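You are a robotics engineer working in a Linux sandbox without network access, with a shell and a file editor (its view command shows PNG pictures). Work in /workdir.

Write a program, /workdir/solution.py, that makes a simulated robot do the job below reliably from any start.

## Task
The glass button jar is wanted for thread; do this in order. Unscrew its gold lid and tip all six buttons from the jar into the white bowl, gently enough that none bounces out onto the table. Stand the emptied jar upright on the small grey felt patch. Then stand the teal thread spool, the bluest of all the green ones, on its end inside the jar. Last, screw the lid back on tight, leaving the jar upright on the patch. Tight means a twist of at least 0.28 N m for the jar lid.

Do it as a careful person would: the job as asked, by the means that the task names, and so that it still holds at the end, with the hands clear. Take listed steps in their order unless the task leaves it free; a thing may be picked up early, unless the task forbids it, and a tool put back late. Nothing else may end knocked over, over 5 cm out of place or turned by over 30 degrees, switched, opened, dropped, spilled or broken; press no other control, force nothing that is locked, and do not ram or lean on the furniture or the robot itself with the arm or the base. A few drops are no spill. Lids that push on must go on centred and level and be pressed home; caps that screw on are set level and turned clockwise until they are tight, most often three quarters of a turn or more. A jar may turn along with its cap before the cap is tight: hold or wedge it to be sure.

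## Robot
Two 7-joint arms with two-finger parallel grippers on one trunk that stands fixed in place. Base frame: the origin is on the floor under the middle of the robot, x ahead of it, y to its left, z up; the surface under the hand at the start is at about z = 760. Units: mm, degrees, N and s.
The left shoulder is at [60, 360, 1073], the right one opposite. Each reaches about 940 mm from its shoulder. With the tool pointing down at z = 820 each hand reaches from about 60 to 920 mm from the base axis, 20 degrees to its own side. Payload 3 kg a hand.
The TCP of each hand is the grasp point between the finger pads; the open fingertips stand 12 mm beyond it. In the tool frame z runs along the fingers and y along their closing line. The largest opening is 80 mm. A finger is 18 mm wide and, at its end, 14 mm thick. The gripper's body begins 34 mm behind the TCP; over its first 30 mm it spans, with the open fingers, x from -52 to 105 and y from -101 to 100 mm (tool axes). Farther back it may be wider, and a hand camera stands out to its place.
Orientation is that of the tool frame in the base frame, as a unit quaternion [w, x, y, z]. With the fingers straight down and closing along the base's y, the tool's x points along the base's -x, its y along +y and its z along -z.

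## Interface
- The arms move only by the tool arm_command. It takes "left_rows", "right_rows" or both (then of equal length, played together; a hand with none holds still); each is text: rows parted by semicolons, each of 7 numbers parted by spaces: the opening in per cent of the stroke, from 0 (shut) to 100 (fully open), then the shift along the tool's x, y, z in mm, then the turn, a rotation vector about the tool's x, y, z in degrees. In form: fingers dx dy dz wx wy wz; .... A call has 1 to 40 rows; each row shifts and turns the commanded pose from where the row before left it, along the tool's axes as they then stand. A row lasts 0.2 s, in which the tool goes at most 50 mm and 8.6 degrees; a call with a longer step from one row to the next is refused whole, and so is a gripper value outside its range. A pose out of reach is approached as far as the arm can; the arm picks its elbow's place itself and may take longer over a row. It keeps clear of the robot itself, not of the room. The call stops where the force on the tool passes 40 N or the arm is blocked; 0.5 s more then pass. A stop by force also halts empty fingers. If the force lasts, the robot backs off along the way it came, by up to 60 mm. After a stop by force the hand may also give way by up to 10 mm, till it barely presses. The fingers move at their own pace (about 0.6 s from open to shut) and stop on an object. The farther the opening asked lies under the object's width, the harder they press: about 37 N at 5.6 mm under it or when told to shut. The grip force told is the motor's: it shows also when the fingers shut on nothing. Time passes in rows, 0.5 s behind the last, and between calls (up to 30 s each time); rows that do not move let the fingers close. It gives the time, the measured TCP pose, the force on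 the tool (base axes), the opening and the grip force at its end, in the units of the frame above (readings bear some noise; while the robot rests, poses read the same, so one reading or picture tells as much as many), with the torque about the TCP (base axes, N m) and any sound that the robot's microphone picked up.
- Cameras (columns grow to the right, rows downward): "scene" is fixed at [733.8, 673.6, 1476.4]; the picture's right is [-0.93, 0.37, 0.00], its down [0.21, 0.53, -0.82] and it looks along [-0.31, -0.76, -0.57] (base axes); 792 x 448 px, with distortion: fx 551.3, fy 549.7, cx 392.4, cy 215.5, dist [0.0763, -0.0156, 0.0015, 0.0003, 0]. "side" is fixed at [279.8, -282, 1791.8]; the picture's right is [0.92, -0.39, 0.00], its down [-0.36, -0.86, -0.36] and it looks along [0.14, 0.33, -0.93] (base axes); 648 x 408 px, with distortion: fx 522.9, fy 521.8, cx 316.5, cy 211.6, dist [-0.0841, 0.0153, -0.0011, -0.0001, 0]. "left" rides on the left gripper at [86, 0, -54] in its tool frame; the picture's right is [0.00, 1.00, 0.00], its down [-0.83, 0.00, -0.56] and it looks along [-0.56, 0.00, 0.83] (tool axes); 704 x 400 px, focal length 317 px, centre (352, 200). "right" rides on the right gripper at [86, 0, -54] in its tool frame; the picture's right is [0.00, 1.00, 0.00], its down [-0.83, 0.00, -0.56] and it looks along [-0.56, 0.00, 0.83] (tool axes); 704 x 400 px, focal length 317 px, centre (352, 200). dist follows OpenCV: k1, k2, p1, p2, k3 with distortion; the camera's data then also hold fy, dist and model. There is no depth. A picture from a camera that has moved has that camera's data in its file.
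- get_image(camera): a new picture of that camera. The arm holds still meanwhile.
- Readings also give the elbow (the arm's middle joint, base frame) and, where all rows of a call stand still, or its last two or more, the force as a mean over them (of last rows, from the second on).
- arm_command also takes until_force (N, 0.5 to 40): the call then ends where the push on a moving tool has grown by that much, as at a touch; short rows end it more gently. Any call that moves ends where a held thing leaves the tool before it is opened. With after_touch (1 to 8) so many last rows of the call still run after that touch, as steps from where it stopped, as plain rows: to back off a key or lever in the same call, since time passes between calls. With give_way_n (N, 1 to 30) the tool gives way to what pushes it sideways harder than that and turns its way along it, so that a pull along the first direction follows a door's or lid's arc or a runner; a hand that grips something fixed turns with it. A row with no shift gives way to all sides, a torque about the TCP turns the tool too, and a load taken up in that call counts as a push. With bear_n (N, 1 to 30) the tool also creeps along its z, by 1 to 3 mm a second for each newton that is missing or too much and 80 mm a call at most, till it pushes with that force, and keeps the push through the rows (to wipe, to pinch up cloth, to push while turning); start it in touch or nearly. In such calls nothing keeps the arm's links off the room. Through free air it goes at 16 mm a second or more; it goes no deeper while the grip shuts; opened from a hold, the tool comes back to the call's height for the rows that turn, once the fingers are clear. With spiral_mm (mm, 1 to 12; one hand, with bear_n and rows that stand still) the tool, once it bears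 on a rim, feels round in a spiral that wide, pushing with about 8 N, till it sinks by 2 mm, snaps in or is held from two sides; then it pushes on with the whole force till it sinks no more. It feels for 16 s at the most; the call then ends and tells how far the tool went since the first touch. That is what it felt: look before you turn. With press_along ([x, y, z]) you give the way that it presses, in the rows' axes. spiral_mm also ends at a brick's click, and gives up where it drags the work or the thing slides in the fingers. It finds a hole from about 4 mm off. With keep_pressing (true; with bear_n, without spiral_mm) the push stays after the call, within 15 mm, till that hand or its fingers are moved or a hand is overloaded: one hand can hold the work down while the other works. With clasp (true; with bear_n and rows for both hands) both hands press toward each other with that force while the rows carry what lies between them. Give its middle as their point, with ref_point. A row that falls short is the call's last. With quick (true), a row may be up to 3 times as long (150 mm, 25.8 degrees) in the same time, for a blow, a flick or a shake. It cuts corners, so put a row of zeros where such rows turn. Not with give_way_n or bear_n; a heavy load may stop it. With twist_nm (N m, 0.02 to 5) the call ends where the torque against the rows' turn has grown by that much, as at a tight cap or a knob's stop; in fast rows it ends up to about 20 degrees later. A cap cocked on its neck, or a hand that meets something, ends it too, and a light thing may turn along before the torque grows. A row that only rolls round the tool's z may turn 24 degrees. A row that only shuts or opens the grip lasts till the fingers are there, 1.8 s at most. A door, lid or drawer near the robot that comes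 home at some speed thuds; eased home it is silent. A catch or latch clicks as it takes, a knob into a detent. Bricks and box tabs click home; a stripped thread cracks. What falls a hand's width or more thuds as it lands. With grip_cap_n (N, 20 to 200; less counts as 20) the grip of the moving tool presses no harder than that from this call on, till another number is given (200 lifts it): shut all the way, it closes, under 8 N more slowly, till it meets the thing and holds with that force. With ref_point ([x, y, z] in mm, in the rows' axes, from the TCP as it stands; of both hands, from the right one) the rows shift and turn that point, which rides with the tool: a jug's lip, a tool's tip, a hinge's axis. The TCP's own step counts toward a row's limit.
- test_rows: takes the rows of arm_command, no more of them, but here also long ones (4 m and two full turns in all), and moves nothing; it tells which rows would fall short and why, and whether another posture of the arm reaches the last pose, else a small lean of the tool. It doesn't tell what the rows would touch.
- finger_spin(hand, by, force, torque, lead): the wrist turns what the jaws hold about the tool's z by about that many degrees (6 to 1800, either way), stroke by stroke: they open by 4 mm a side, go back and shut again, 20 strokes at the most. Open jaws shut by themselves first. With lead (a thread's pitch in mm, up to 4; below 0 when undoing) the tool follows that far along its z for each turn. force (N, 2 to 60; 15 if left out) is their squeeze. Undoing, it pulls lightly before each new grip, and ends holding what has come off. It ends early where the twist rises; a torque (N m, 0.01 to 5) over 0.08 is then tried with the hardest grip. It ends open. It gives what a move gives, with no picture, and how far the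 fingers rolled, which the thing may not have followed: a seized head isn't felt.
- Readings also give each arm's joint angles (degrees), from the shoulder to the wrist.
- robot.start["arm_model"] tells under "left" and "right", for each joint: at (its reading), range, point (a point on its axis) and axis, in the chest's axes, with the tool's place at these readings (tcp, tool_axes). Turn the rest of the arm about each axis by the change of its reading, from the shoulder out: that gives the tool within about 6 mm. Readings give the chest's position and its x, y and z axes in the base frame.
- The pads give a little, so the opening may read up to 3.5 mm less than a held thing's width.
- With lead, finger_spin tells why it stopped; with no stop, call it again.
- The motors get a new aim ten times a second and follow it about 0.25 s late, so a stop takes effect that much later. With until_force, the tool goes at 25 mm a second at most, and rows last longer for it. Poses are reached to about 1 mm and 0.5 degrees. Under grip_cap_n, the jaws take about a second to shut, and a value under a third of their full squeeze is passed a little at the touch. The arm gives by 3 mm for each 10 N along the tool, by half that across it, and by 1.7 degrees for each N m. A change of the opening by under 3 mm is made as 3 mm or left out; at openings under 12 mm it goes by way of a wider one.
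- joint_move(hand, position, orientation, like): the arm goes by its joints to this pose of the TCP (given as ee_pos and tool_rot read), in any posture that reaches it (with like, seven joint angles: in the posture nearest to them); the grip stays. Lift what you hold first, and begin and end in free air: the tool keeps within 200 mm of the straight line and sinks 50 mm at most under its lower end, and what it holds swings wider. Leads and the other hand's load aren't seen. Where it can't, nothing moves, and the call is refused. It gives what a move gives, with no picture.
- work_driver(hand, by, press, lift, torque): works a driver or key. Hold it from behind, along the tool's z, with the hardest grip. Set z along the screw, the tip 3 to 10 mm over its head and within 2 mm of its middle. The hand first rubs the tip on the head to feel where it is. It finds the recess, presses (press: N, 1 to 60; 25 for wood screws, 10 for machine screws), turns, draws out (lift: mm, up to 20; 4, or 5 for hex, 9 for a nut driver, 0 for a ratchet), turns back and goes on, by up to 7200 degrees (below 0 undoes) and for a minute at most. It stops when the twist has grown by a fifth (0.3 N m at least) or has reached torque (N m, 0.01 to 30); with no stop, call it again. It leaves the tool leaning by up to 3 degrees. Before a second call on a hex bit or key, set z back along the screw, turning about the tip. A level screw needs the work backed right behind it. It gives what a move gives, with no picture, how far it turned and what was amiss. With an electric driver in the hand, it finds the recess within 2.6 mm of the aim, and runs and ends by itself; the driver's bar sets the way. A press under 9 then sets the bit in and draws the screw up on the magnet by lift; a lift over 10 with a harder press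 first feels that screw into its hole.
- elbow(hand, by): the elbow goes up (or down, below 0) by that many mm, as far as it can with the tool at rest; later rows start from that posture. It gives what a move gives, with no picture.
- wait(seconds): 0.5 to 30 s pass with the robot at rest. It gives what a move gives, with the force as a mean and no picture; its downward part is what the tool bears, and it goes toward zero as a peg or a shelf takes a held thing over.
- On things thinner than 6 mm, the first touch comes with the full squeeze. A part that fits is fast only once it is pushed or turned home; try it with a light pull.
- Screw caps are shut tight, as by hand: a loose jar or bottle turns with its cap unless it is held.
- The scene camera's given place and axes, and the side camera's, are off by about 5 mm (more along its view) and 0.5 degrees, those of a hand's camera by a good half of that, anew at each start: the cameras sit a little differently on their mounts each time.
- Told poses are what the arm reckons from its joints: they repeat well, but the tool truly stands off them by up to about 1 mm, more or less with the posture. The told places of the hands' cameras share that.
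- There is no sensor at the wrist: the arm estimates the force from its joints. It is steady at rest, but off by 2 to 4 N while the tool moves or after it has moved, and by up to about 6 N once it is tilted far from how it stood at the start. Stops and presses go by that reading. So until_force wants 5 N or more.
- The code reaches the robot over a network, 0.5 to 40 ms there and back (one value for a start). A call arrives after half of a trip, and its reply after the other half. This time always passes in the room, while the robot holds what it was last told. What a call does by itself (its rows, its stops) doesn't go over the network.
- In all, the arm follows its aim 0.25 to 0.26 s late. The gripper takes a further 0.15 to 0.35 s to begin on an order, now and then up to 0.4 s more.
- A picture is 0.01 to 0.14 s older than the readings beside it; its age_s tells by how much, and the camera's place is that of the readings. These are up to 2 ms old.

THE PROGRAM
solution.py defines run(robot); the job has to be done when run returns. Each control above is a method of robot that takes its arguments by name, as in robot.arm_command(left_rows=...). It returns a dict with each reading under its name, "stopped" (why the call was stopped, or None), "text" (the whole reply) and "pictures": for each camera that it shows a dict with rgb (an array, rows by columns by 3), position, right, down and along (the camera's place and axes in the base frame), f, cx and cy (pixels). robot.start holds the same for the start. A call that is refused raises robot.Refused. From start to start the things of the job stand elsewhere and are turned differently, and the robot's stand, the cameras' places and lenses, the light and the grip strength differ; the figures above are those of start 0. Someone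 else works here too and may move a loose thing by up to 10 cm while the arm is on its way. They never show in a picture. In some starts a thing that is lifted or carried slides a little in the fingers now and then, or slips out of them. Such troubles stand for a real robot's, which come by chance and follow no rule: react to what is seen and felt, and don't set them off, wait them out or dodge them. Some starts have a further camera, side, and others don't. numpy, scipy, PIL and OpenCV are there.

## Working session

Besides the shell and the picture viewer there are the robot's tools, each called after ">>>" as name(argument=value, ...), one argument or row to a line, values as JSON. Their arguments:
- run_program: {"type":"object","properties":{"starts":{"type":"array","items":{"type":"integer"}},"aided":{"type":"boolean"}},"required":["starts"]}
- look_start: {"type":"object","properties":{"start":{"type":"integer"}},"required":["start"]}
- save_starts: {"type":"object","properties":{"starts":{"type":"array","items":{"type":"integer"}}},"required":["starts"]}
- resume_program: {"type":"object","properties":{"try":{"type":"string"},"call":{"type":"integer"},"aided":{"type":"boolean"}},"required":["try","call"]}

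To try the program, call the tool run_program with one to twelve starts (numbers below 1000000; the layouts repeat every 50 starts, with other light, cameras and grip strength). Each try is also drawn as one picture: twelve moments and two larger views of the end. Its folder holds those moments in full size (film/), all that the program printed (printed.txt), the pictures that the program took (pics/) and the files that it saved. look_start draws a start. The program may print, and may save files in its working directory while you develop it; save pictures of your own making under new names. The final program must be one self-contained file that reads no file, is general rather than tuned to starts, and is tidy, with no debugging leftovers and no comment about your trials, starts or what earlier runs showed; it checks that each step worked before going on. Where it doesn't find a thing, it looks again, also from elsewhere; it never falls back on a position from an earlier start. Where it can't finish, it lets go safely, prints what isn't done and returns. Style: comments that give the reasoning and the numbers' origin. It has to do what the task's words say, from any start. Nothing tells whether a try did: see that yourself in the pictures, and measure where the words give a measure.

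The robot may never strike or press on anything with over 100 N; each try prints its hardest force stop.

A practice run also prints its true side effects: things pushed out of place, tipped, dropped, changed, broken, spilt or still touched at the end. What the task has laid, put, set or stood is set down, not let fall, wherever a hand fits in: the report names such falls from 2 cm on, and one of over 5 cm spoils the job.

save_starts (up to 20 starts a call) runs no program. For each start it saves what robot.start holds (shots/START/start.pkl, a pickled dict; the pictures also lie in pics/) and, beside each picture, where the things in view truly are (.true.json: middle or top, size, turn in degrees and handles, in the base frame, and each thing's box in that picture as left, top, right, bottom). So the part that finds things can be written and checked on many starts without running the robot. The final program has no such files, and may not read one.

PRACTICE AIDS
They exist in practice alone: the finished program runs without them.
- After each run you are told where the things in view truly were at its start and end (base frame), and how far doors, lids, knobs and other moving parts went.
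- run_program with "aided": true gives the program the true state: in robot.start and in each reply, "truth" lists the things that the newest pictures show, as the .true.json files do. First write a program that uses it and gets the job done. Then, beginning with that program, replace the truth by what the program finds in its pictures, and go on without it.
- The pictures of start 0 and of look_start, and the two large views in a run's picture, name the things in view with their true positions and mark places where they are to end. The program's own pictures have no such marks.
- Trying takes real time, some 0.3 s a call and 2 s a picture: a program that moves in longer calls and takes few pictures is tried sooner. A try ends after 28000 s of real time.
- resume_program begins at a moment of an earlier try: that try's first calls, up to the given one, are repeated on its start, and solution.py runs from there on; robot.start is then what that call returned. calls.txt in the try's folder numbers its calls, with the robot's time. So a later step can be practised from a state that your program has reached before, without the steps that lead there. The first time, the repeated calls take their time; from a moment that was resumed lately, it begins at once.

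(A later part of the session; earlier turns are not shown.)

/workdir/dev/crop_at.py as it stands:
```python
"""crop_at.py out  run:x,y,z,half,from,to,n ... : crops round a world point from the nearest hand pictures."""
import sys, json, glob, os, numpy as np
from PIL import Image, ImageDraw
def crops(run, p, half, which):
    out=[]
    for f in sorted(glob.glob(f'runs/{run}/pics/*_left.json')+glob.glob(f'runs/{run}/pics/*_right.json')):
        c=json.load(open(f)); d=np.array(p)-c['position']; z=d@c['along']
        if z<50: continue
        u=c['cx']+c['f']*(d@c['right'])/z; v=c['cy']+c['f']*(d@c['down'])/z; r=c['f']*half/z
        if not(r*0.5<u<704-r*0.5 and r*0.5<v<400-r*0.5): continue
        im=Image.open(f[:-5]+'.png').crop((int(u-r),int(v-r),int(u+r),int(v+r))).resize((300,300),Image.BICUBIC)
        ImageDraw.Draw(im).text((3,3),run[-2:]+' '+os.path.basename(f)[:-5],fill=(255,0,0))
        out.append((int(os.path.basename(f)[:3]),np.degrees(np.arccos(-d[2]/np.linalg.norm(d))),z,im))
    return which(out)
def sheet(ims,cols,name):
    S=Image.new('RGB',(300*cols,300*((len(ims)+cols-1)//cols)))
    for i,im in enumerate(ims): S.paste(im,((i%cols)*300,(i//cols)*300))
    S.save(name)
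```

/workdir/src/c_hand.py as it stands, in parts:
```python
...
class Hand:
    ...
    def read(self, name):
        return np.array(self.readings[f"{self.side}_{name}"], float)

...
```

View /tmp/chk1.png

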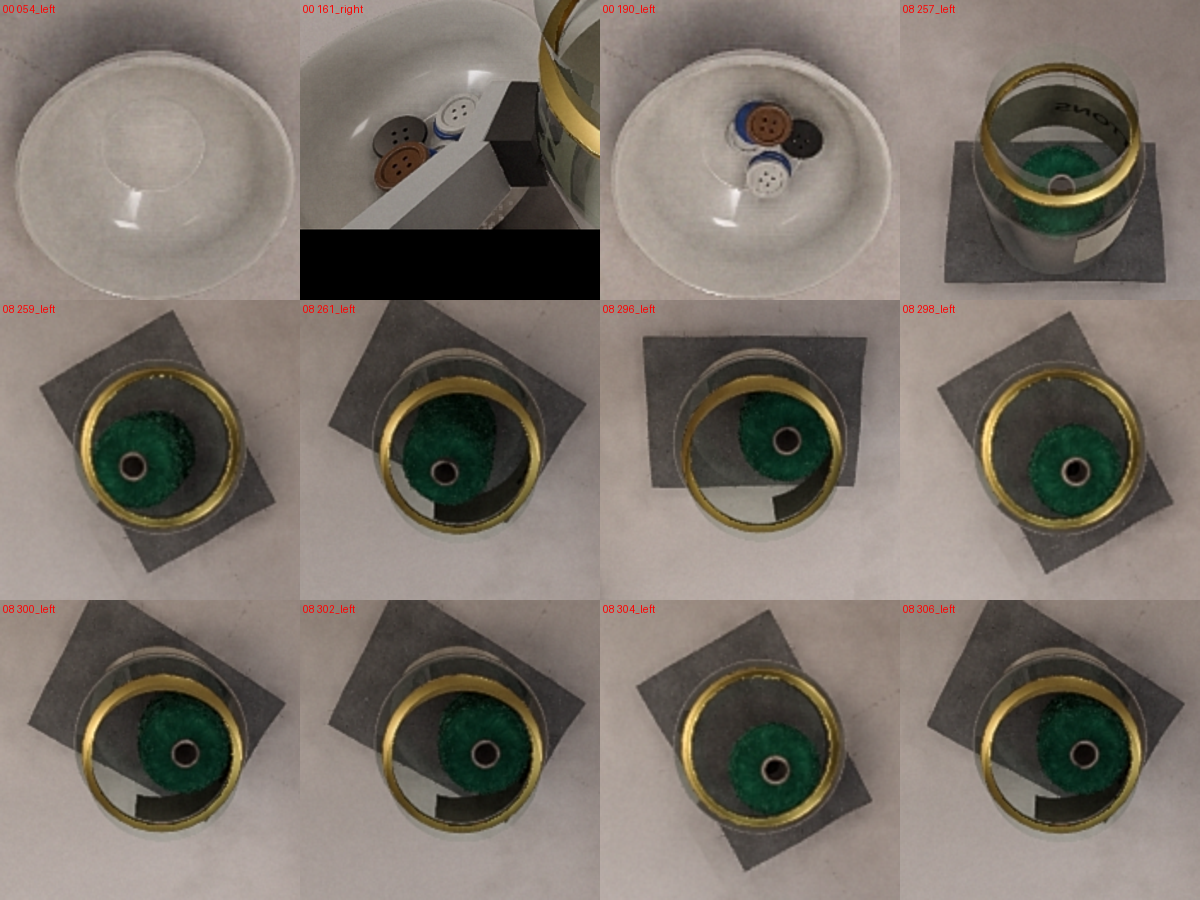

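>>> run_program(
  starts=[410,411,412,413,414,415,416,417,418,419],
)

```text
start 410: the program ran to its end; ended at 692 s after 472 calls; force stops 0; side effects: none; picture: runs/099_start410/film.png
truly, at the start (base frame, mm): button jar middle [267.0, 134.0, 809.0], turned 86.0 degrees; damping bowl middle [401.0, 80.0, 786.0], turned -164.0 degrees; button middle [268.0, 148.0, 766.0], turned 86.0 degrees; button middle [255.0, 128.0, 766.0], turned 126.0 degrees; button middle [255.0, 142.0, 769.0], turned -154.0 degrees; button middle [266.0, 120.0, 769.0], turned -114.0 degrees; felt patch middle [376.0, 470.0, 761.0], turned -143.0 degrees; thread spool middle [758.0, 189.0, 778.0], turned 31.0 degrees; snap press lever middle [762.0, -160.0, 1070.0], turned to -0.0 degrees (shut 0.0, open 32.0); jar lid middle [267.0, 134.0, 854.0], turned 86.0 degrees; lint roller middle [619.0, 446.0, 785.0], turned 1.0 degrees; stitch length dial middle [644.0, 701.0, 978.0], turned to -20.0 degrees (shut -60.0, open 60.0); moss green thread spool middle [568.0, 328.0, 775.0], turned 34.0 degrees; felt patch middle [570.0, 535.0, 761.0], turned -85.0 degrees; handwheel middle [705.0, 631.0, 975.0], turned to -0.0 degrees (shut 0.0, open 360.0); leaf green thread spool middle [640.0, 119.0, 777.0], turned 33.0 degrees
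truly, at the end (base frame, mm): button jar middle [377.0, 465.0, 812.0], turned 85.0 degrees; damping bowl middle [439.0, 120.0, 786.0], turned -167.0 degrees; button middle [434.0, 139.0, 776.0], turned -88.0 degrees; felt patch middle [379.0, 466.0, 761.0], turned -143.0 degrees; thread spool middle [375.0, 468.0, 795.0], turned 159.0 degrees; jar lid middle [377.0, 465.0, 857.0], turned 170.0 degrees; stitch length dial middle [644.0, 701.0, 978.0], turned to -20.0 degrees (shut -60.0, open 60.0)
truly, parts that move: snap press lever turns from 0 (shut) to 32 (open) degrees: -0 at the start, -0 to -0 on the way, -0 at the end; stitch length dial turns from -60 (shut) to 60 (open) degrees: -20 at the start, -20 to -20 on the way, -20 at the end; handwheel turns from 0 (shut) to 360 (open) degrees: -0 at the start, -0 to -0 on the way, -0 at the end; press ram slides from 0 (shut) to 39 (open) mm: -0 at the start, -0 to -0 on the way, -0 at the end; lint roller drum turns from 0 (shut) to 360 (open) degrees: 0 at the start, 0 to 0 on the way, 0 at the end; power switch slides from 0 (shut) to 22 (open) mm: 0 at the start, 0 to 0 on the way, 0 at the end; stitch pattern dial turns from -60 (shut) to 60 (open) degrees: -60 at the start, -60 to -60 on the way, -60 at the end
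While screwing the lid on: the lid does not sit on the neck
The lid is tightened to about 0.66 N m.
Done.

start 411: the program ran to its end; ended at 499 s after 335 calls; force stops 0; side effects: none; picture: runs/099_start411/film.png
truly, at the start (base frame, mm): button jar middle [206.0, -6.0, 809.0], turned 170.0 degrees; damping bowl middle [327.0, -196.0, 786.0], turned 15.0 degrees; button middle [211.0, -19.0, 766.0], turned -150.0 degrees; button middle [197.0, -17.0, 769.0], turned -70.0 degrees; button middle [220.0, -8.0, 769.0], turned -30.0 degrees; button middle [201.0, 7.0, 769.0], turned 10.0 degrees; felt patch middle [396.0, 453.0, 761.0], turned 163.0 degrees; thread spool middle [708.0, 139.0, 778.0], turned 31.0 degrees; snap press lever middle [712.0, -210.0, 1070.0], turned to -0.0 degrees (shut 0.0, open 32.0); press ram middle [772.0, -210.0, 922.0], slid to -0.0 (shut 0.0, open 39.0); tailors chalk middle [502.0, -269.0, 763.0], turned -70.0 degrees; jar lid middle [206.0, -6.0, 854.0], turned 170.0 degrees; snap fastener middle [641.0, -143.0, 766.0], turned -90.0 degrees; sticky tape roll middle [642.0, -283.0, 805.0], turned -8.0 degrees; snap fastener middle [648.0, -101.0, 766.0], turned -90.0 degrees; handwheel middle [655.0, 581.0, 975.0], turned to -0.0 degrees (shut 0.0, open 360.0)
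truly, at the end (base frame, mm): button jar middle [397.0, 451.0, 812.0], turned -116.0 degrees; damping bowl middle [327.0, -196.0, 786.0], turned 15.0 degrees; button middle [342.0, -217.0, 775.0], turned -31.0 degrees; button middle [331.0, -203.0, 773.0], turned 175.0 degrees; button middle [334.0, -193.0, 773.0], turned 141.0 degrees; button middle [336.0, -214.0, 769.0], turned -166.0 degrees; button middle [341.0, -181.0, 778.0], turned 176.0 degrees; button middle [312.0, -185.0, 769.0], turned 132.0 degrees; felt patch middle [396.0, 454.0, 761.0], turned 163.0 degrees; thread spool middle [397.0, 451.0, 795.0], turned -167.0 degrees; jar lid middle [397.0, 451.0, 857.0], turned 130.0 degrees; stitch length dial middle [594.0, 651.0, 978.0], turned to -20.0 degrees (shut -60.0, open 60.0); bobbin winder shaft middle [645.0, 640.0, 1039.0], turned to 0.0 degrees (shut 0.0, open 360.0); bobbin winder lever middle [637.0, 692.0, 1043.0], slid to 0.0 (shut 0.0, open 20.0); handwheel middle [655.0, 581.0, 975.0], turned to -0.0 degrees (shut 0.0, open 360.0); stitch pattern dial middle [594.0, 651.0, 895.0], turned to -60.0 degrees (shut -60.0, open 60.0)
truly, parts that move: snap press lever turns from 0 (shut) to 32 (open) degrees: -0 at the start, -0 to -0 on the way, -0 at the end; press ram slides from 0 (shut) to 39 (open) mm: -0 at the start, -0 to -0 on the way, -0 at the end; handwheel turns from 0 (shut) to 360 (open) degrees: -0 at the start, -0 to -0 on the way, -0 at the end; bobbin winder shaft turns from 0 (shut) to 360 (open) degrees: 0 at the start, 0 to 0 on the way, 0 at the end; lint roller drum turns from 0 (shut) to 360 (open) degrees: 0 at the start, 0 to 0 on the way, 0 at the end; stitch length dial turns from -60 (shut) to 60 (open) degrees: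 -20 at the start, -20 to -20 on the way, -20 at the end; stitch pattern dial turns from -60 (shut) to 60 (open) degrees: -60 at the start, -60 to -60 on the way, -60 at the end; power switch slides from 0 (shut) to 22 (open) mm: 0 at the start, 0 to 0 on the way, 0 at the end
The lid is tightened to about 0.63 N m.
Done.

start 412: the program ran to its end; ended at 480 s after 327 calls; force stops 0; side effects: none; picture: runs/099_start412/film.png
truly, at the start (base frame, mm): button jar middle [512.0, 75.0, 809.0], turned 0.0 degrees; damping bowl middle [312.0, -317.0, 786.0], turned 104.0 degrees; button middle [526.0, 75.0, 766.0], turned 0.0 degrees; button middle [505.0, 87.0, 766.0], turned 40.0 degrees; button middle [505.0, 63.0, 766.0], turned 80.0 degrees; button middle [519.0, 87.0, 769.0], turned 120.0 degrees; button middle [498.0, 75.0, 769.0], turned 160.0 degrees; button middle [519.0, 63.0, 769.0], turned -160.0 degrees; felt patch middle [419.0, 407.0, 761.0], turned -139.0 degrees; thread spool middle [758.0, 89.0, 778.0], turned 31.0 degrees; snap press lever middle [762.0, -260.0, 1070.0], turned to -0.0 degrees (shut 0.0, open 32.0); handwheel middle [705.0, 531.0, 975.0], turned to -0.0 degrees (shut 0.0, open 360.0); bobbin winder shaft middle [695.0, 590.0, 1039.0], turned to 0.0 degrees (shut 0.0, open 360.0); press ram middle [822.0, -260.0, 922.0], slid to -0.0 (shut 0.0, open 39.0); stitch length dial middle [644.0, 601.0, 978.0], turned to -20.0 degrees (shut -60.0, open 60.0); bobbin winder lever middle [687.0, 642.0, 1043.0], slid to 0.0 (shut 0.0, open 20.0)
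truly, at the end (base frame, mm): button jar middle [419.0, 408.0, 812.0], turned 73.0 degrees; damping bowl middle [312.0, -317.0, 786.0], turned 104.0 degrees; button middle [314.0, -326.0, 771.0], turned -39.0 degrees; button middle [327.0, -309.0, 769.0], turned 12.0 degrees; button middle [295.0, -312.0, 769.0], turned -11.0 degrees; button middle [295.0, -310.0, 772.0], turned 130.0 degrees; button middle [314.0, -346.0, 774.0], turned -16.0 degrees; button middle [300.0, -333.0, 773.0], turned 4.0 degrees; felt patch middle [418.0, 408.0, 761.0], turned -139.0 degrees; thread spool middle [417.0, 408.0, 795.0], turned -167.0 degrees; jar lid middle [419.0, 408.0, 857.0], turned -173.0 degrees; stitch length dial middle [644.0, 601.0, 978.0], turned to -20.0 degrees (shut -60.0, open 60.0); bobbin winder shaft middle [695.0, 590.0, 1039.0], turned to 0.0 degrees (shut 0.0, open 360.0); bobbin winder lever middle [687.0, 642.0, 1043.0], slid to 0.0 (shut 0.0, open 20.0); stitch pattern dial middle [644.0, 601.0, 895.0], turned to -60.0 degrees (shut -60.0, open 60.0); handwheel middle [705.0, 531.0, 975.0], turned to -0.0 degrees (shut 0.0, open 360.0)
truly, parts that move: snap press lever turns from 0 (shut) to 32 (open) degrees: -0 at the start, -0 to -0 on the way, -0 at the end; handwheel turns from 0 (shut) to 360 (open) degrees: -0 at the start, -0 to -0 on the way, -0 at the end; bobbin winder shaft turns from 0 (shut) to 360 (open) degrees: 0 at the start, 0 to 0 on the way, 0 at the end; press ram slides from 0 (shut) to 39 (open) mm: -0 at the start, -0 to -0 on the way, -0 at the end; stitch length dial turns from -60 (shut) to 60 (open) degrees: -20 at the start, -20 to -20 on the way, -20 at the end; bobbin winder lever slides from 0 (shut) to 20 (open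) mm: 0 at the start, 0 to 0 on the way, 0 at the end; lint roller drum turns from 0 (shut) to 360 (open) degrees: 0 at the start, 0 to 0 on the way, 0 at the end; speed slider slides from 0 (shut) to 40 (open) mm: 0 at the start, 0 to 0 on the way, 0 at the end
The lid is tightened to about 0.98 N m.
Done.

start 413: the program ran to its end; ended at 498 s after 335 calls; force stops 0; side effects: none; picture: runs/099_start413/film.png
truly, at the start (base frame, mm): button jar middle [473.0, 200.0, 809.0], turned 2.0 degrees; damping bowl middle [390.0, -202.0, 786.0], turned -91.0 degrees; button middle [487.0, 200.0, 766.0], turned 2.0 degrees; button middle [466.0, 212.0, 766.0], turned 42.0 degrees; button middle [466.0, 188.0, 766.0], turned 82.0 degrees; button middle [480.0, 212.0, 769.0], turned 122.0 degrees; button middle [459.0, 200.0, 769.0], turned 162.0 degrees; button middle [480.0, 188.0, 769.0], turned -158.0 degrees; felt patch middle [308.0, 336.0, 761.0], turned 99.0 degrees; thread spool middle [758.0, 189.0, 778.0], turned 31.0 degrees; snap press lever middle [762.0, -160.0, 1070.0], turned to -0.0 degrees (shut 0.0, open 32.0); press ram middle [822.0, -160.0, 922.0], slid to -0.0 (shut 0.0, open 39.0); jar lid middle [473.0, 200.0, 854.0], turned 2.0 degrees; snap fastener middle [691.0, -93.0, 766.0], turned -90.0 degrees; snap fastener middle [698.0, -51.0, 766.0], turned -90.0 degrees; sticky tape roll middle [692.0, -233.0, 805.0], turned -8.0 degrees
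truly, at the end (base frame, mm): button jar middle [310.0, 335.0, 812.0], turned 75.0 degrees; damping bowl middle [390.0, -202.0, 786.0], turned -91.0 degrees; button middle [396.0, -198.0, 772.0], turned 173.0 degrees; button middle [410.0, -219.0, 773.0], turned -62.0 degrees; button middle [389.0, -184.0, 769.0], turned -61.0 degrees; button middle [385.0, -218.0, 769.0], turned -81.0 degrees; button middle [406.0, -197.0, 769.0], turned -52.0 degrees; button middle [371.0, -197.0, 771.0], turned -167.0 degrees; felt patch middle [308.0, 336.0, 761.0], turned 99.0 degrees; thread spool middle [309.0, 334.0, 795.0], turned -137.0 degrees; jar lid middle [310.0, 335.0, 857.0], turned 141.0 degrees; stitch length dial middle [644.0, 701.0, 978.0], turned to -20.0 degrees (shut -60.0, open 60.0)
truly, parts that move: snap press lever turns from 0 (shut) to 32 (open) degrees: -0 at the start, -0 to -0 on the way, -0 at the end; press ram slides from 0 (shut) to 39 (open) mm: -0 at the start, -0 to -0 on the way, -0 at the end; stitch length dial turns from -60 (shut) to 60 (open) degrees: -20 at the start, -20 to -20 on the way, -20 at the end; stitch pattern dial turns from -60 (shut) to 60 (open) degrees: -60 at the start, -60 to -60 on the way, -60 at the end
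The lid is tightened to about 0.60 N m.
Done.

start 414: the program ran to its end; ended at 485 s after 331 calls; force stops 0; side effects: none; picture: runs/099_start414/film.png
truly, at the start (base frame, mm): button jar middle [544.0, 23.0, 809.0], turned -4.0 degrees; damping bowl middle [413.0, -293.0, 786.0], turned 147.0 degrees; button middle [558.0, 22.0, 766.0], turned -4.0 degrees; button middle [538.0, 35.0, 766.0], turned 36.0 degrees; button middle [536.0, 11.0, 766.0], turned 76.0 degrees; button middle [552.0, 34.0, 769.0], turned 116.0 degrees; button middle [530.0, 24.0, 769.0], turned 156.0 degrees; button middle [550.0, 10.0, 769.0], turned -164.0 degrees; felt patch middle [463.0, 396.0, 761.0], turned 179.0 degrees; thread spool middle [758.0, 139.0, 778.0], turned 31.0 degrees; snap press lever middle [762.0, -210.0, 1070.0], turned to -0.0 degrees (shut 0.0, open 32.0); press ram middle [822.0, -210.0, 922.0], slid to -0.0 (shut 0.0, open 39.0); sticky tape roll middle [692.0, -283.0, 805.0], turned -8.0 degrees; jar lid middle [544.0, 23.0, 854.0], turned -4.0 degrees; tape dispenser middle [670.0, -280.0, 787.0], turned -8.0 degrees; moss green thread spool middle [568.0, 278.0, 775.0], turned 34.0 degrees
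truly, at the end (base frame, mm): button jar middle [461.0, 398.0, 812.0], turned 20.0 degrees; damping bowl middle [413.0, -293.0, 786.0], turned 147.0 degrees; button middle [429.0, -302.0, 772.0], turned 120.0 degrees; button middle [409.0, -312.0, 772.0], turned -137.0 degrees; button middle [419.0, -310.0, 769.0], turned 121.0 degrees; button middle [398.0, -289.0, 772.0], turned 13.0 degrees; button middle [431.0, -292.0, 769.0], turned 45.0 degrees; button middle [411.0, -289.0, 771.0], turned 95.0 degrees; felt patch middle [465.0, 397.0, 761.0], turned 179.0 degrees; thread spool middle [460.0, 399.0, 795.0], turned -145.0 degrees; jar lid middle [461.0, 398.0, 857.0], turned 144.0 degrees; stitch length dial middle [644.0, 651.0, 978.0], turned to -20.0 degrees (shut -60.0, open 60.0); bobbin winder shaft middle [695.0, 640.0, 1039.0], turned to 0.0 degrees (shut 0.0, open 360.0); bobbin winder lever middle [687.0, 692.0, 1043.0], slid to 0.0 (shut 0.0, open 20.0); handwheel middle [705.0, 581.0, 975.0], turned to -0.0 degrees (shut 0.0, open 360.0)
truly, parts that move: snap press lever turns from 0 (shut) to 32 (open) degrees: -0 at the start, -0 to -0 on the way, -0 at the end; press ram slides from 0 (shut) to 39 (open) mm: -0 at the start, -0 to -0 on the way, -0 at the end; handwheel turns from 0 (shut) to 360 (open) degrees: -0 at the start, -0 to -0 on the way, -0 at the end; lint roller drum turns from 0 (shut) to 360 (open) degrees: 0 at the start, 0 to 0 on the way, 0 at the end; stitch length dial turns from -60 (shut) to 60 (open) degrees: -20 at the start, -20 to -20 on the way, -20 at the end; bobbin winder shaft turns from 0 (shut) to 360 (open) degrees: 0 at the start, 0 to 0 on the way, 0 at the end; bobbin winder lever slides from 0 (shut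) to 20 (open) mm: 0 at the start, 0 to 0 on the way, 0 at the end; stitch pattern dial turns from -60 (shut) to 60 (open) degrees: -60 at the start, -60 to -60 on the way, -60 at the end
The lid is tightened to about 0.78 N m.
Done.

start 415: the program ran to its end; ended at 488 s after 329 calls; force stops 0; side effects: none; picture: runs/099_start415/film.png
truly, at the start (base frame, mm): button jar middle [338.0, -183.0, 809.0], turned 40.0 degrees; damping bowl middle [467.0, -358.0, 786.0], turned -75.0 degrees; button middle [340.0, -197.0, 766.0], turned 120.0 degrees; button middle [336.0, -169.0, 769.0], turned 160.0 degrees; felt patch middle [483.0, 88.0, 761.0], turned 163.0 degrees; thread spool middle [808.0, 89.0, 778.0], turned 31.0 degrees; jar lid middle [338.0, -183.0, 854.0], turned 40.0 degrees; taped bottle green thread spool middle [659.0, 66.0, 777.0], turned 34.0 degrees; leaf green thread spool middle [690.0, 19.0, 777.0], turned 33.0 degrees; taped bottle green thread spool middle [686.0, 86.0, 777.0], turned 34.0 degrees; forest green thread spool middle [651.0, 144.0, 775.0], turned 33.0 degrees; snap press lever middle [812.0, -260.0, 1070.0], turned to -0.0 degrees (shut 0.0, open 32.0); taped jade green thread spool middle [714.0, 106.0, 777.0], turned 34.0 degrees; forest green thread spool middle [678.0, 158.0, 775.0], turned 33.0 degrees; jade green thread spool middle [745.0, 58.0, 778.0], turned 32.0 degrees; moss green thread spool middle [618.0, 228.0, 775.0], turned 34.0 degrees
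truly, at the end (base frame, mm): button jar middle [482.0, 87.0, 812.0], turned 51.0 degrees; damping bowl middle [467.0, -358.0, 786.0], turned -75.0 degrees; button middle [478.0, -374.0, 769.0], turned 33.0 degrees; button middle [455.0, -371.0, 769.0], turned -110.0 degrees; button middle [483.0, -369.0, 772.0], turned -20.0 degrees; button middle [480.0, -345.0, 769.0], turned 116.0 degrees; button middle [436.0, -362.0, 775.0], turned -62.0 degrees; button middle [463.0, -358.0, 771.0], turned 160.0 degrees; felt patch middle [484.0, 87.0, 761.0], turned 163.0 degrees; thread spool middle [482.0, 86.0, 795.0], turned 165.0 degrees
truly, parts that move: snap press lever turns from 0 (shut) to 32 (open) degrees: -0 at the start, -0 to -0 on the way, -0 at the end; handwheel turns from 0 (shut) to 360 (open) degrees: -0 at the start, -0 to -0 on the way, -0 at the end; stitch length dial turns from -60 (shut) to 60 (open) degrees: -20 at the start, -20 to -20 on the way, -20 at the end; bobbin winder shaft turns from 0 (shut) to 360 (open) degrees: 0 at the start, 0 to 0 on the way, 0 at the end; press ram slides from 0 (shut) to 39 (open) mm: -0 at the start, -0 to -0 on the way, -0 at the end; lint roller drum turns from 0 (shut) to 360 (open) degrees: 0 at the start, 0 to 0 on the way, 0 at the end
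The lid is tightened to about 0.61 N m.
Done.

start 416: the program ran to its end; ended at 493 s after 338 calls; force stops 0; side effects: none; picture: runs/099_start416/film.png
truly, at the start (base frame, mm): button jar middle [300.0, 230.0, 809.0], turned 94.0 degrees; damping bowl middle [286.0, -24.0, 786.0], turned -3.0 degrees; button middle [289.0, 222.0, 766.0], turned 134.0 degrees; button middle [288.0, 236.0, 769.0], turned -146.0 degrees; button middle [301.0, 216.0, 769.0], turned -106.0 degrees; felt patch middle [301.0, 336.0, 761.0], turned 101.0 degrees; thread spool middle [758.0, 89.0, 778.0], turned 31.0 degrees; stitch length dial middle [644.0, 601.0, 978.0], turned to -20.0 degrees (shut -60.0, open 60.0); bobbin winder shaft middle [695.0, 590.0, 1039.0], turned to 0.0 degrees (shut 0.0, open 360.0); handwheel middle [705.0, 531.0, 975.0], turned to -0.0 degrees (shut 0.0, open 360.0); stitch pattern dial middle [644.0, 601.0, 895.0], turned to -60.0 degrees (shut -60.0, open 60.0); speed slider middle [645.0, 750.0, 983.0], slid to 0.0 (shut 0.0, open 40.0); snap press lever middle [762.0, -260.0, 1070.0], turned to -0.0 degrees (shut 0.0, open 32.0); taped bottle green thread spool middle [609.0, 66.0, 777.0], turned 34.0 degrees; leaf green thread spool middle [640.0, 19.0, 777.0], turned 33.0 degrees; jar lid middle [300.0, 230.0, 854.0], turned 94.0 degrees
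truly, at the end (base frame, mm): button jar middle [298.0, 335.0, 812.0], turned 57.0 degrees; damping bowl middle [286.0, -24.0, 786.0], turned -3.0 degrees; button middle [298.0, -25.0, 776.0], turned 33.0 degrees; button middle [287.0, -38.0, 769.0], turned 28.0 degrees; button middle [304.0, -16.0, 772.0], turned 106.0 degrees; button middle [313.0, -36.0, 774.0], turned 153.0 degrees; button middle [282.0, -23.0, 772.0], turned -121.0 degrees; felt patch middle [302.0, 336.0, 761.0], turned 101.0 degrees; thread spool middle [298.0, 335.0, 795.0], turned -129.0 degrees; jar lid middle [298.0, 335.0, 857.0], turned -100.0 degrees
truly, parts that move: stitch length dial turns from -60 (shut) to 60 (open) degrees: -20 at the start, -20 to -20 on the way, -20 at the end; bobbin winder shaft turns from 0 (shut) to 360 (open) degrees: 0 at the start, 0 to 0 on the way, 0 at the end; handwheel turns from 0 (shut) to 360 (open) degrees: -0 at the start, -0 to -0 on the way, -0 at the end; stitch pattern dial turns from -60 (shut) to 60 (open) degrees: -60 at the start, -60 to -60 on the way, -60 at the end; speed slider slides from 0 (shut) to 40 (open) mm: 0 at the start, 0 to 0 on the way, 0 at the end; snap press lever turns from 0 (shut) to 32 (open) degrees: -0 at the start, -0 to -0 on the way, -0 at the end; press ram slides from 0 (shut) to 39 (open) mm: -0 at the start, -0 to -0 on the way, -0 at the end; lint roller drum turns from 0 (shut) to 360 (open) degrees: 0 at the start, 0 to 0 on the way, 0 at the end
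The lid is tightened to about 0.73 N m.
Done.

start 417: the program ran to its end; ended at 555 s after 372 calls; force stops 0; side effects: none; picture: runs/099_start417/film.png
truly, at the start (base frame, mm): button jar middle [576.0, -90.0, 809.0], turned -10.0 degrees; damping bowl middle [335.0, -138.0, 786.0], turned -107.0 degrees; button middle [590.0, -93.0, 766.0], turned -10.0 degrees; button middle [571.0, -77.0, 766.0], turned 30.0 degrees; button middle [567.0, -101.0, 766.0], turned 70.0 degrees; button middle [585.0, -80.0, 769.0], turned 110.0 degrees; button middle [562.0, -88.0, 769.0], turned 150.0 degrees; button middle [581.0, -103.0, 769.0], turned -170.0 degrees; felt patch middle [365.0, 198.0, 761.0], turned -88.0 degrees; thread spool middle [758.0, 139.0, 778.0], turned 31.0 degrees; snap press lever middle [762.0, -210.0, 1070.0], turned to -0.0 degrees (shut 0.0, open 32.0); moss green thread spool middle [568.0, 278.0, 775.0], turned 34.0 degrees; forest green thread spool middle [601.0, 194.0, 775.0], turned 33.0 degrees; forest green thread spool middle [596.0, 295.0, 775.0], turned 33.0 degrees; forest green thread spool middle [628.0, 208.0, 775.0], turned 33.0 degrees; jar lid middle [576.0, -90.0, 854.0], turned -10.0 degrees
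truly, at the end (base frame, mm): button jar middle [364.0, 198.0, 812.0], turned -55.0 degrees; damping bowl middle [335.0, -138.0, 786.0], turned -107.0 degrees; button middle [315.0, -135.0, 771.0], turned -115.0 degrees; button middle [329.0, -145.0, 775.0], turned -142.0 degrees; button middle [349.0, -131.0, 772.0], turned -59.0 degrees; button middle [347.0, -152.0, 772.0], turned 93.0 degrees; button middle [326.0, -155.0, 771.0], turned 68.0 degrees; felt patch middle [366.0, 199.0, 761.0], turned -88.0 degrees; thread spool middle [363.0, 198.0, 795.0], turned 174.0 degrees; stitch length dial middle [644.0, 651.0, 978.0], turned to -20.0 degrees (shut -60.0, open 60.0); jar lid middle [364.0, 198.0, 857.0], turned 179.0 degrees; bobbin winder shaft middle [695.0, 640.0, 1039.0], turned to 0.0 degrees (shut 0.0, open 360.0); handwheel middle [705.0, 581.0, 975.0], turned to -0.0 degrees (shut 0.0, open 360.0)
truly, parts that move: snap press lever turns from 0 (shut) to 32 (open) degrees: -0 at the start, -0 to -0 on the way, -0 at the end; press ram slides from 0 (shut) to 39 (open) mm: -0 at the start, -0 to -0 on the way, -0 at the end; handwheel turns from 0 (shut) to 360 (open) degrees: -0 at the start, -0 to -0 on the way, -0 at the end; lint roller drum turns from 0 (shut) to 360 (open) degrees: 0 at the start, 0 to 0 on the way, 0 at the end; stitch length dial turns from -60 (shut) to 60 (open) degrees: -20 at the start, -20 to -20 on the way, -20 at the end; bobbin winder shaft turns from 0 (shut) to 360 (open) degrees: 0 at the start, 0 to 0 on the way, 0 at the end
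While unscrewing the lid: the right hand met something on the table
While unscrewing the lid: the right hand met something on the table
The lid is tightened to about 0.60 N m.
Done.

start 418: the program ran to its end; ended at 539 s after 369 calls; force stops 0; side effects: none; picture: runs/099_start418/film.png
truly, at the start (base frame, mm): button jar middle [398.0, -122.0, 809.0], turned -9.0 degrees; damping bowl middle [500.0, 4.0, 786.0], turned 176.0 degrees; button middle [393.0, -109.0, 766.0], turned 31.0 degrees; button middle [389.0, -133.0, 766.0], turned 71.0 degrees; button middle [407.0, -111.0, 769.0], turned 111.0 degrees; button middle [384.0, -120.0, 769.0], turned 151.0 degrees; button middle [403.0, -135.0, 769.0], turned -169.0 degrees; felt patch middle [408.0, 280.0, 761.0], turned -125.0 degrees; thread spool middle [758.0, 89.0, 778.0], turned 31.0 degrees; snap press lever middle [762.0, -260.0, 1070.0], turned to -0.0 degrees (shut 0.0, open 32.0); jar lid middle [398.0, -122.0, 854.0], turned -9.0 degrees; handwheel middle [705.0, 531.0, 975.0], turned to -0.0 degrees (shut 0.0, open 360.0); press ram middle [822.0, -260.0, 922.0], slid to -0.0 (shut 0.0, open 39.0); moss green thread spool middle [568.0, 228.0, 775.0], turned 34.0 degrees; forest green thread spool middle [596.0, 245.0, 775.0], turned 33.0 degrees; bobbin winder shaft middle [695.0, 590.0, 1039.0], turned to 0.0 degrees (shut 0.0, open 360.0)
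truly, at the end (base frame, mm): button jar middle [410.0, 282.0, 812.0], turned -60.0 degrees; damping bowl middle [500.0, 4.0, 786.0], turned 176.0 degrees; button middle [499.0, 15.0, 771.0], turned -54.0 degrees; button middle [517.0, 14.0, 774.0], turned 55.0 degrees; button middle [482.0, 11.0, 771.0], turned -84.0 degrees; button middle [491.0, -6.0, 769.0], turned -152.0 degrees; button middle [511.0, -11.0, 771.0], turned 94.0 degrees; button middle [512.0, 5.0, 769.0], turned 46.0 degrees; felt patch middle [408.0, 282.0, 761.0], turned -125.0 degrees; thread spool middle [409.0, 283.0, 795.0], turned -168.0 degrees; jar lid middle [410.0, 282.0, 857.0], turned 85.0 degrees; stitch length dial middle [644.0, 601.0, 978.0], turned to -20.0 degrees (shut -60.0, open 60.0); bobbin winder shaft middle [695.0, 590.0, 1039.0], turned to 0.0 degrees (shut 0.0, open 360.0); bobbin winder lever middle [687.0, 642.0, 1043.0], slid to 0.0 (shut 0.0, open 20.0); stitch pattern dial middle [644.0, 601.0, 895.0], turned to -60.0 degrees (shut -60.0, open 60.0); handwheel middle [705.0, 531.0, 975.0], turned to -0.0 degrees (shut 0.0, open 360.0)
truly, parts that move: snap press lever turns from 0 (shut) to 32 (open) degrees: -0 at the start, -0 to -0 on the way, -0 at the end; handwheel turns from 0 (shut) to 360 (open) degrees: -0 at the start, -0 to -0 on the way, -0 at the end; press ram slides from 0 (shut) to 39 (open) mm: -0 at the start, -0 to -0 on the way, -0 at the end; bobbin winder shaft turns from 0 (shut) to 360 (open) degrees: 0 at the start, 0 to 0 on the way, 0 at the end; stitch length dial turns from -60 (shut) to 60 (open) degrees: -20 at the start, -20 to -20 on the way, -20 at the end; bobbin winder lever slides from 0 (shut) to 20 (open) mm: 0 at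 the start, 0 to 0 on the way, 0 at the end; stitch pattern dial turns from -60 (shut) to 60 (open) degrees: -60 at the start, -60 to -60 on the way, -60 at the end; lint roller drum turns from 0 (shut) to 360 (open) degrees: 0 at the start, 0 to 0 on the way, 0 at the end
While screwing the lid on: the left arm cannot get there
The lid is tightened to about 0.77 N m.
Done.

start 419: the program ran to its end; ended at 610 s after 417 calls; force stops 0; side effects: none; picture: runs/099_start419/film.png
truly, at the start (base frame, mm): button jar middle [544.0, 190.0, 809.0], turned -11.0 degrees; damping bowl middle [628.0, -114.0, 786.0], turned -22.0 degrees; button middle [558.0, 187.0, 766.0], turned -11.0 degrees; button middle [540.0, 203.0, 766.0], turned 29.0 degrees; button middle [535.0, 180.0, 766.0], turned 69.0 degrees; button middle [553.0, 200.0, 769.0], turned 109.0 degrees; button middle [530.0, 193.0, 769.0], turned 149.0 degrees; button middle [548.0, 177.0, 769.0], turned -171.0 degrees; felt patch middle [347.0, 350.0, 761.0], turned 103.0 degrees; thread spool middle [808.0, 139.0, 778.0], turned 31.0 degrees; jar lid middle [544.0, 190.0, 854.0], turned -11.0 degrees; snap press lever middle [812.0, -210.0, 1070.0], turned to -0.0 degrees (shut 0.0, open 32.0)
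truly, at the end (base frame, mm): button jar middle [345.0, 349.0, 812.0], turned 59.0 degrees; damping bowl middle [628.0, -114.0, 786.0], turned -22.0 degrees; button middle [612.0, -105.0, 778.0], turned 119.0 degrees; button middle [632.0, -98.0, 772.0], turned 61.0 degrees; button middle [622.0, -127.0, 769.0], turned 154.0 degrees; button middle [646.0, -118.0, 772.0], turned 28.0 degrees; button middle [631.0, -107.0, 769.0], turned -151.0 degrees; button middle [634.0, -133.0, 772.0], turned 11.0 degrees; felt patch middle [346.0, 350.0, 761.0], turned 103.0 degrees; thread spool middle [345.0, 351.0, 795.0], turned 172.0 degrees; jar lid middle [345.0, 349.0, 857.0], turned 107.0 degrees
truly, parts that move: snap press lever turns from 0 (shut) to 32 (open) degrees: -0 at the start, -0 to -0 on the way, -0 at the end; stitch pattern dial turns from -60 (shut) to 60 (open) degrees: -60 at the start, -60 to -60 on the way, -60 at the end; stitch length dial turns from -60 (shut) to 60 (open) degrees: -20 at the start, -20 to -20 on the way, -20 at the end; lint roller drum turns from 0 (shut) to 360 (open) degrees: 0 at the start, 0 to 0 on the way, 0 at the end; handwheel turns from 0 (shut) to 360 (open) degrees: -0 at the start, -0 to -0 on the way, -0 at the end; bobbin winder shaft turns from 0 (shut) to 360 (open) degrees: 0 at the start, 0 to 0 on the way, 0 at the end; press ram slides from 0 (shut) to 39 (open) mm: -0 at the start, -0 to -0 on the way, -0 at the end
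While tipping the buttons into the bowl: the jar slid in the fingers
While tipping the buttons into the bowl: the right hand was stopped: stopped in row 12 (right hand): the held thing left the tool; the commanded pose is now the measured one
The lid is tightened to about 0.64 N m.
Finished, but not all buttons seem to lie in the bowl
```

```bash
cd /workdir && cat > /tmp/chk.py <<'EOF'
exec(open('dev/crop_at.py').read())
ims=[]
for run,p in (('099_start410',(439,120,772)),('099_start416',(286,-24,772)),('099_start417',(335,-138,772)),('099_start419',(628,-114,772))):
    def pick(o):
        print(run,[(n,round(s),round(z)) for n,s,z,_ in o])
        o=[x for x in o if x[0]>120 and x[1]<45 and x[2]<400]
        return [x[3] for x in o[-4:]]
    a=crops(run,p,65,pick)
    ims+=a+[Image.new('RGB',(300,300))]*(4-len(a))
sheet(ims,4,'/tmp/chk1.png')
EOF
python3 /tmp/chk.py; grep -n "def " src/f_job.py
```

```text
099_start410 [(0, 44, 411), (3, 22, 483), (5, 25, 484), (9, 41, 483), (11, 37, 482), (14, 19, 407), (16, 24, 407), (20, 41, 409), (22, 38, 407), (25, 22, 575), (27, 24, 576), (31, 36, 576), (33, 33, 575), (43, 39, 234), (48, 36, 227), (55, 9, 328), (58, 33, 258), (64, 42, 258), (88, 57, 345), (90, 66, 305), (92, 63, 280), (147, 55, 265), (150, 48, 286), (154, 14, 327), (156, 14, 333), (202, 13, 333), (334, 46, 210), (338, 66, 238), (354, 65, 426), (356, 72, 385), (358, 71, 360), (366, 69, 329), (369, 69, 329), (371, 69, 329), (373, 69, 329), (375, 69, 329), (429, 65, 426), (431, 72, 386), (433, 71, 359), (440, 69, 330), (443, 69, 330), (445, 69, 330), (447, 69, 330), (483, 69, 329)]
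099_start416 [(3, 31, 442), (5, 35, 444), (9, 27, 443), (11, 22, 442), (52, 13, 332), (54, 44, 272), (152, 41, 248), (164, 40, 245), (192, 60, 266), (216, 13, 331), (272, 76, 325), (275, 76, 333), (287, 60, 322), (321, 68, 485), (324, 74, 444), (326, 73, 418), (333, 71, 390), (336, 71, 389), (338, 71, 389), (367, 71, 389)]
099_start417 [(3, 40, 455), (5, 43, 456), (9, 15, 454), (11, 10, 455), (54, 0, 336), (68, 47, 243), (167, 65, 427), (211, 39, 247), (221, 40, 245), (249, 26, 326), (253, 55, 306), (255, 55, 306), (287, 63, 306), (349, 67, 461), (365, 67, 461), (417, 55, 306)]
099_start419 [(0, 52, 573), (0, 38, 502), (3, 46, 533), (5, 48, 534), (9, 37, 535), (11, 35, 533), (14, 46, 512), (16, 48, 513), (20, 34, 515), (22, 33, 514), (25, 42, 710), (27, 43, 711), (31, 35, 709), (33, 34, 710), (69, 27, 330), (82, 57, 309), (105, 58, 378), (187, 27, 329), (221, 40, 297), (224, 26, 256), (233, 50, 418), (238, 27, 330), (248, 61, 373), (250, 69, 330), (252, 67, 305), (257, 61, 292), (261, 36, 191), (271, 36, 193), (298, 28, 332), (383, 33, 173), (387, 63, 214)]
3:def ball_ring(radius, z, size, count=6):
24:def carried(T, balls):
28:def pads_at(point, R):
32:def side_hold(jar, heading, back=0.0):
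41:def side_approach(jar, heading):
45:def top_hold(top, heading, lean=25):
50:def stroke(top, heading, start, end, rise=0.0):
56:def lid_work(top, heading, start, end):
62:def spool_hold(centre, top, at=SPOOL_L / 2 - 1, lean=30):
70:def pouring(bowl, heading, roll, held):
96:def laying_over(jar, heading, held):
110:def picking_up(jar, spots=None):
123:    def grip(p, tilt, spin=0):
131:def upright(held, R, origin):
140:    def __init__(self, robot):
160:    def rest(self, hand):
164:    def survey(self):
209:    def calibrate(self, hand):
232:    def locate(self, name, find, guess, z, distance, hand=None, **directions):
258:    def on_felt(self, p, inset=0.0):
265:    def set_jar(self, p):
269:    def jar_in(self, shot, near, reach):
280:    def see_jar(self, hand=None):
285:    def see_bowl(self):
288:    def set_bowl(self, p):
292:    def see_felt(self):
293:        def round_the_jar(shot, near, reach):
305:    def see_lid(self):
306:        def lying(shot, near, reach):
312:    def set_lid(self, p):
316:    def see_spool(self):
321:    def set_spool(self, T):
325:    def free_spots(self, near, radius, count=8):
340:    def take(self, hand, name, T, balls, width):
350:    def descend(self, hand, T, spare=1.0):
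357:    def set_down(self, hand, T):
367:    def level_paths(self, hand, goals):
389:    def carry_jar(self, hand, places):
410:    def holds(self, jar, strokes):
433:    def plan_hold(self, strokes):
451:    def hold_jar(self, holds):
474:    def release_jar(self):
489:    def see_jar_in_hand(self):
501:    def jar_is_firm(self):
509:    def lift_jar(self):
519:    def workplaces(self, near, strokes=()):
530:    def shift_jar(self, places):
560:    def lid_hand_over(self, hold):
573:    def grip_lid(self, top):
585:    def open_jar(self):
625:    def lid_spots(self):
642:    def put_aside(self, hand, spots):
663:    def pour(self):
684:    def tip(self, way, doubt):
710:    def plan_pour(self):
733:    def felt_places(self):
739:    def check_empty(self):
751:    def check_bowl(self):
766:    def jar_to_felt(self):
787:    def spool_grips(self):
806:    def roll_spool(self):
835:    def spool_shift(self):
846:    def pick_spool(self):
871:    def see_spool_in_hand(self, *shots):
881:    def over_mouth(self, R, clearance):
885:    def into_mouth(self, R):
891:    def line_up(self, R):
922:    def insert_spool(self):
946:    def rock_jar(self):
968:    def spool_to_jar(self):
975:    def keep_spool_upright(self):
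986:    def spool_in_jar(self):
992:    def pick_lid(self):
1011:    def pass_lid(self):
1036:    def seat_lid(self):
1067:    def close_jar(self):
1107:    def screw_down(self, top):
1117:        def reading():
1145:    def leave_jar(self):
1156:    def free_worker(self):
1169:    def on_neck(self):
1174:    def free_holder(self):
1192:    def see_fallen_jar(self):
1204:    def right_jar(self):
1235:    def stand_here(self, hand):
1239:    def let_go(self):
1253:    def attempt(self, name, step):
1262:    def persist(self, name, step):
1277:def run(robot):
```

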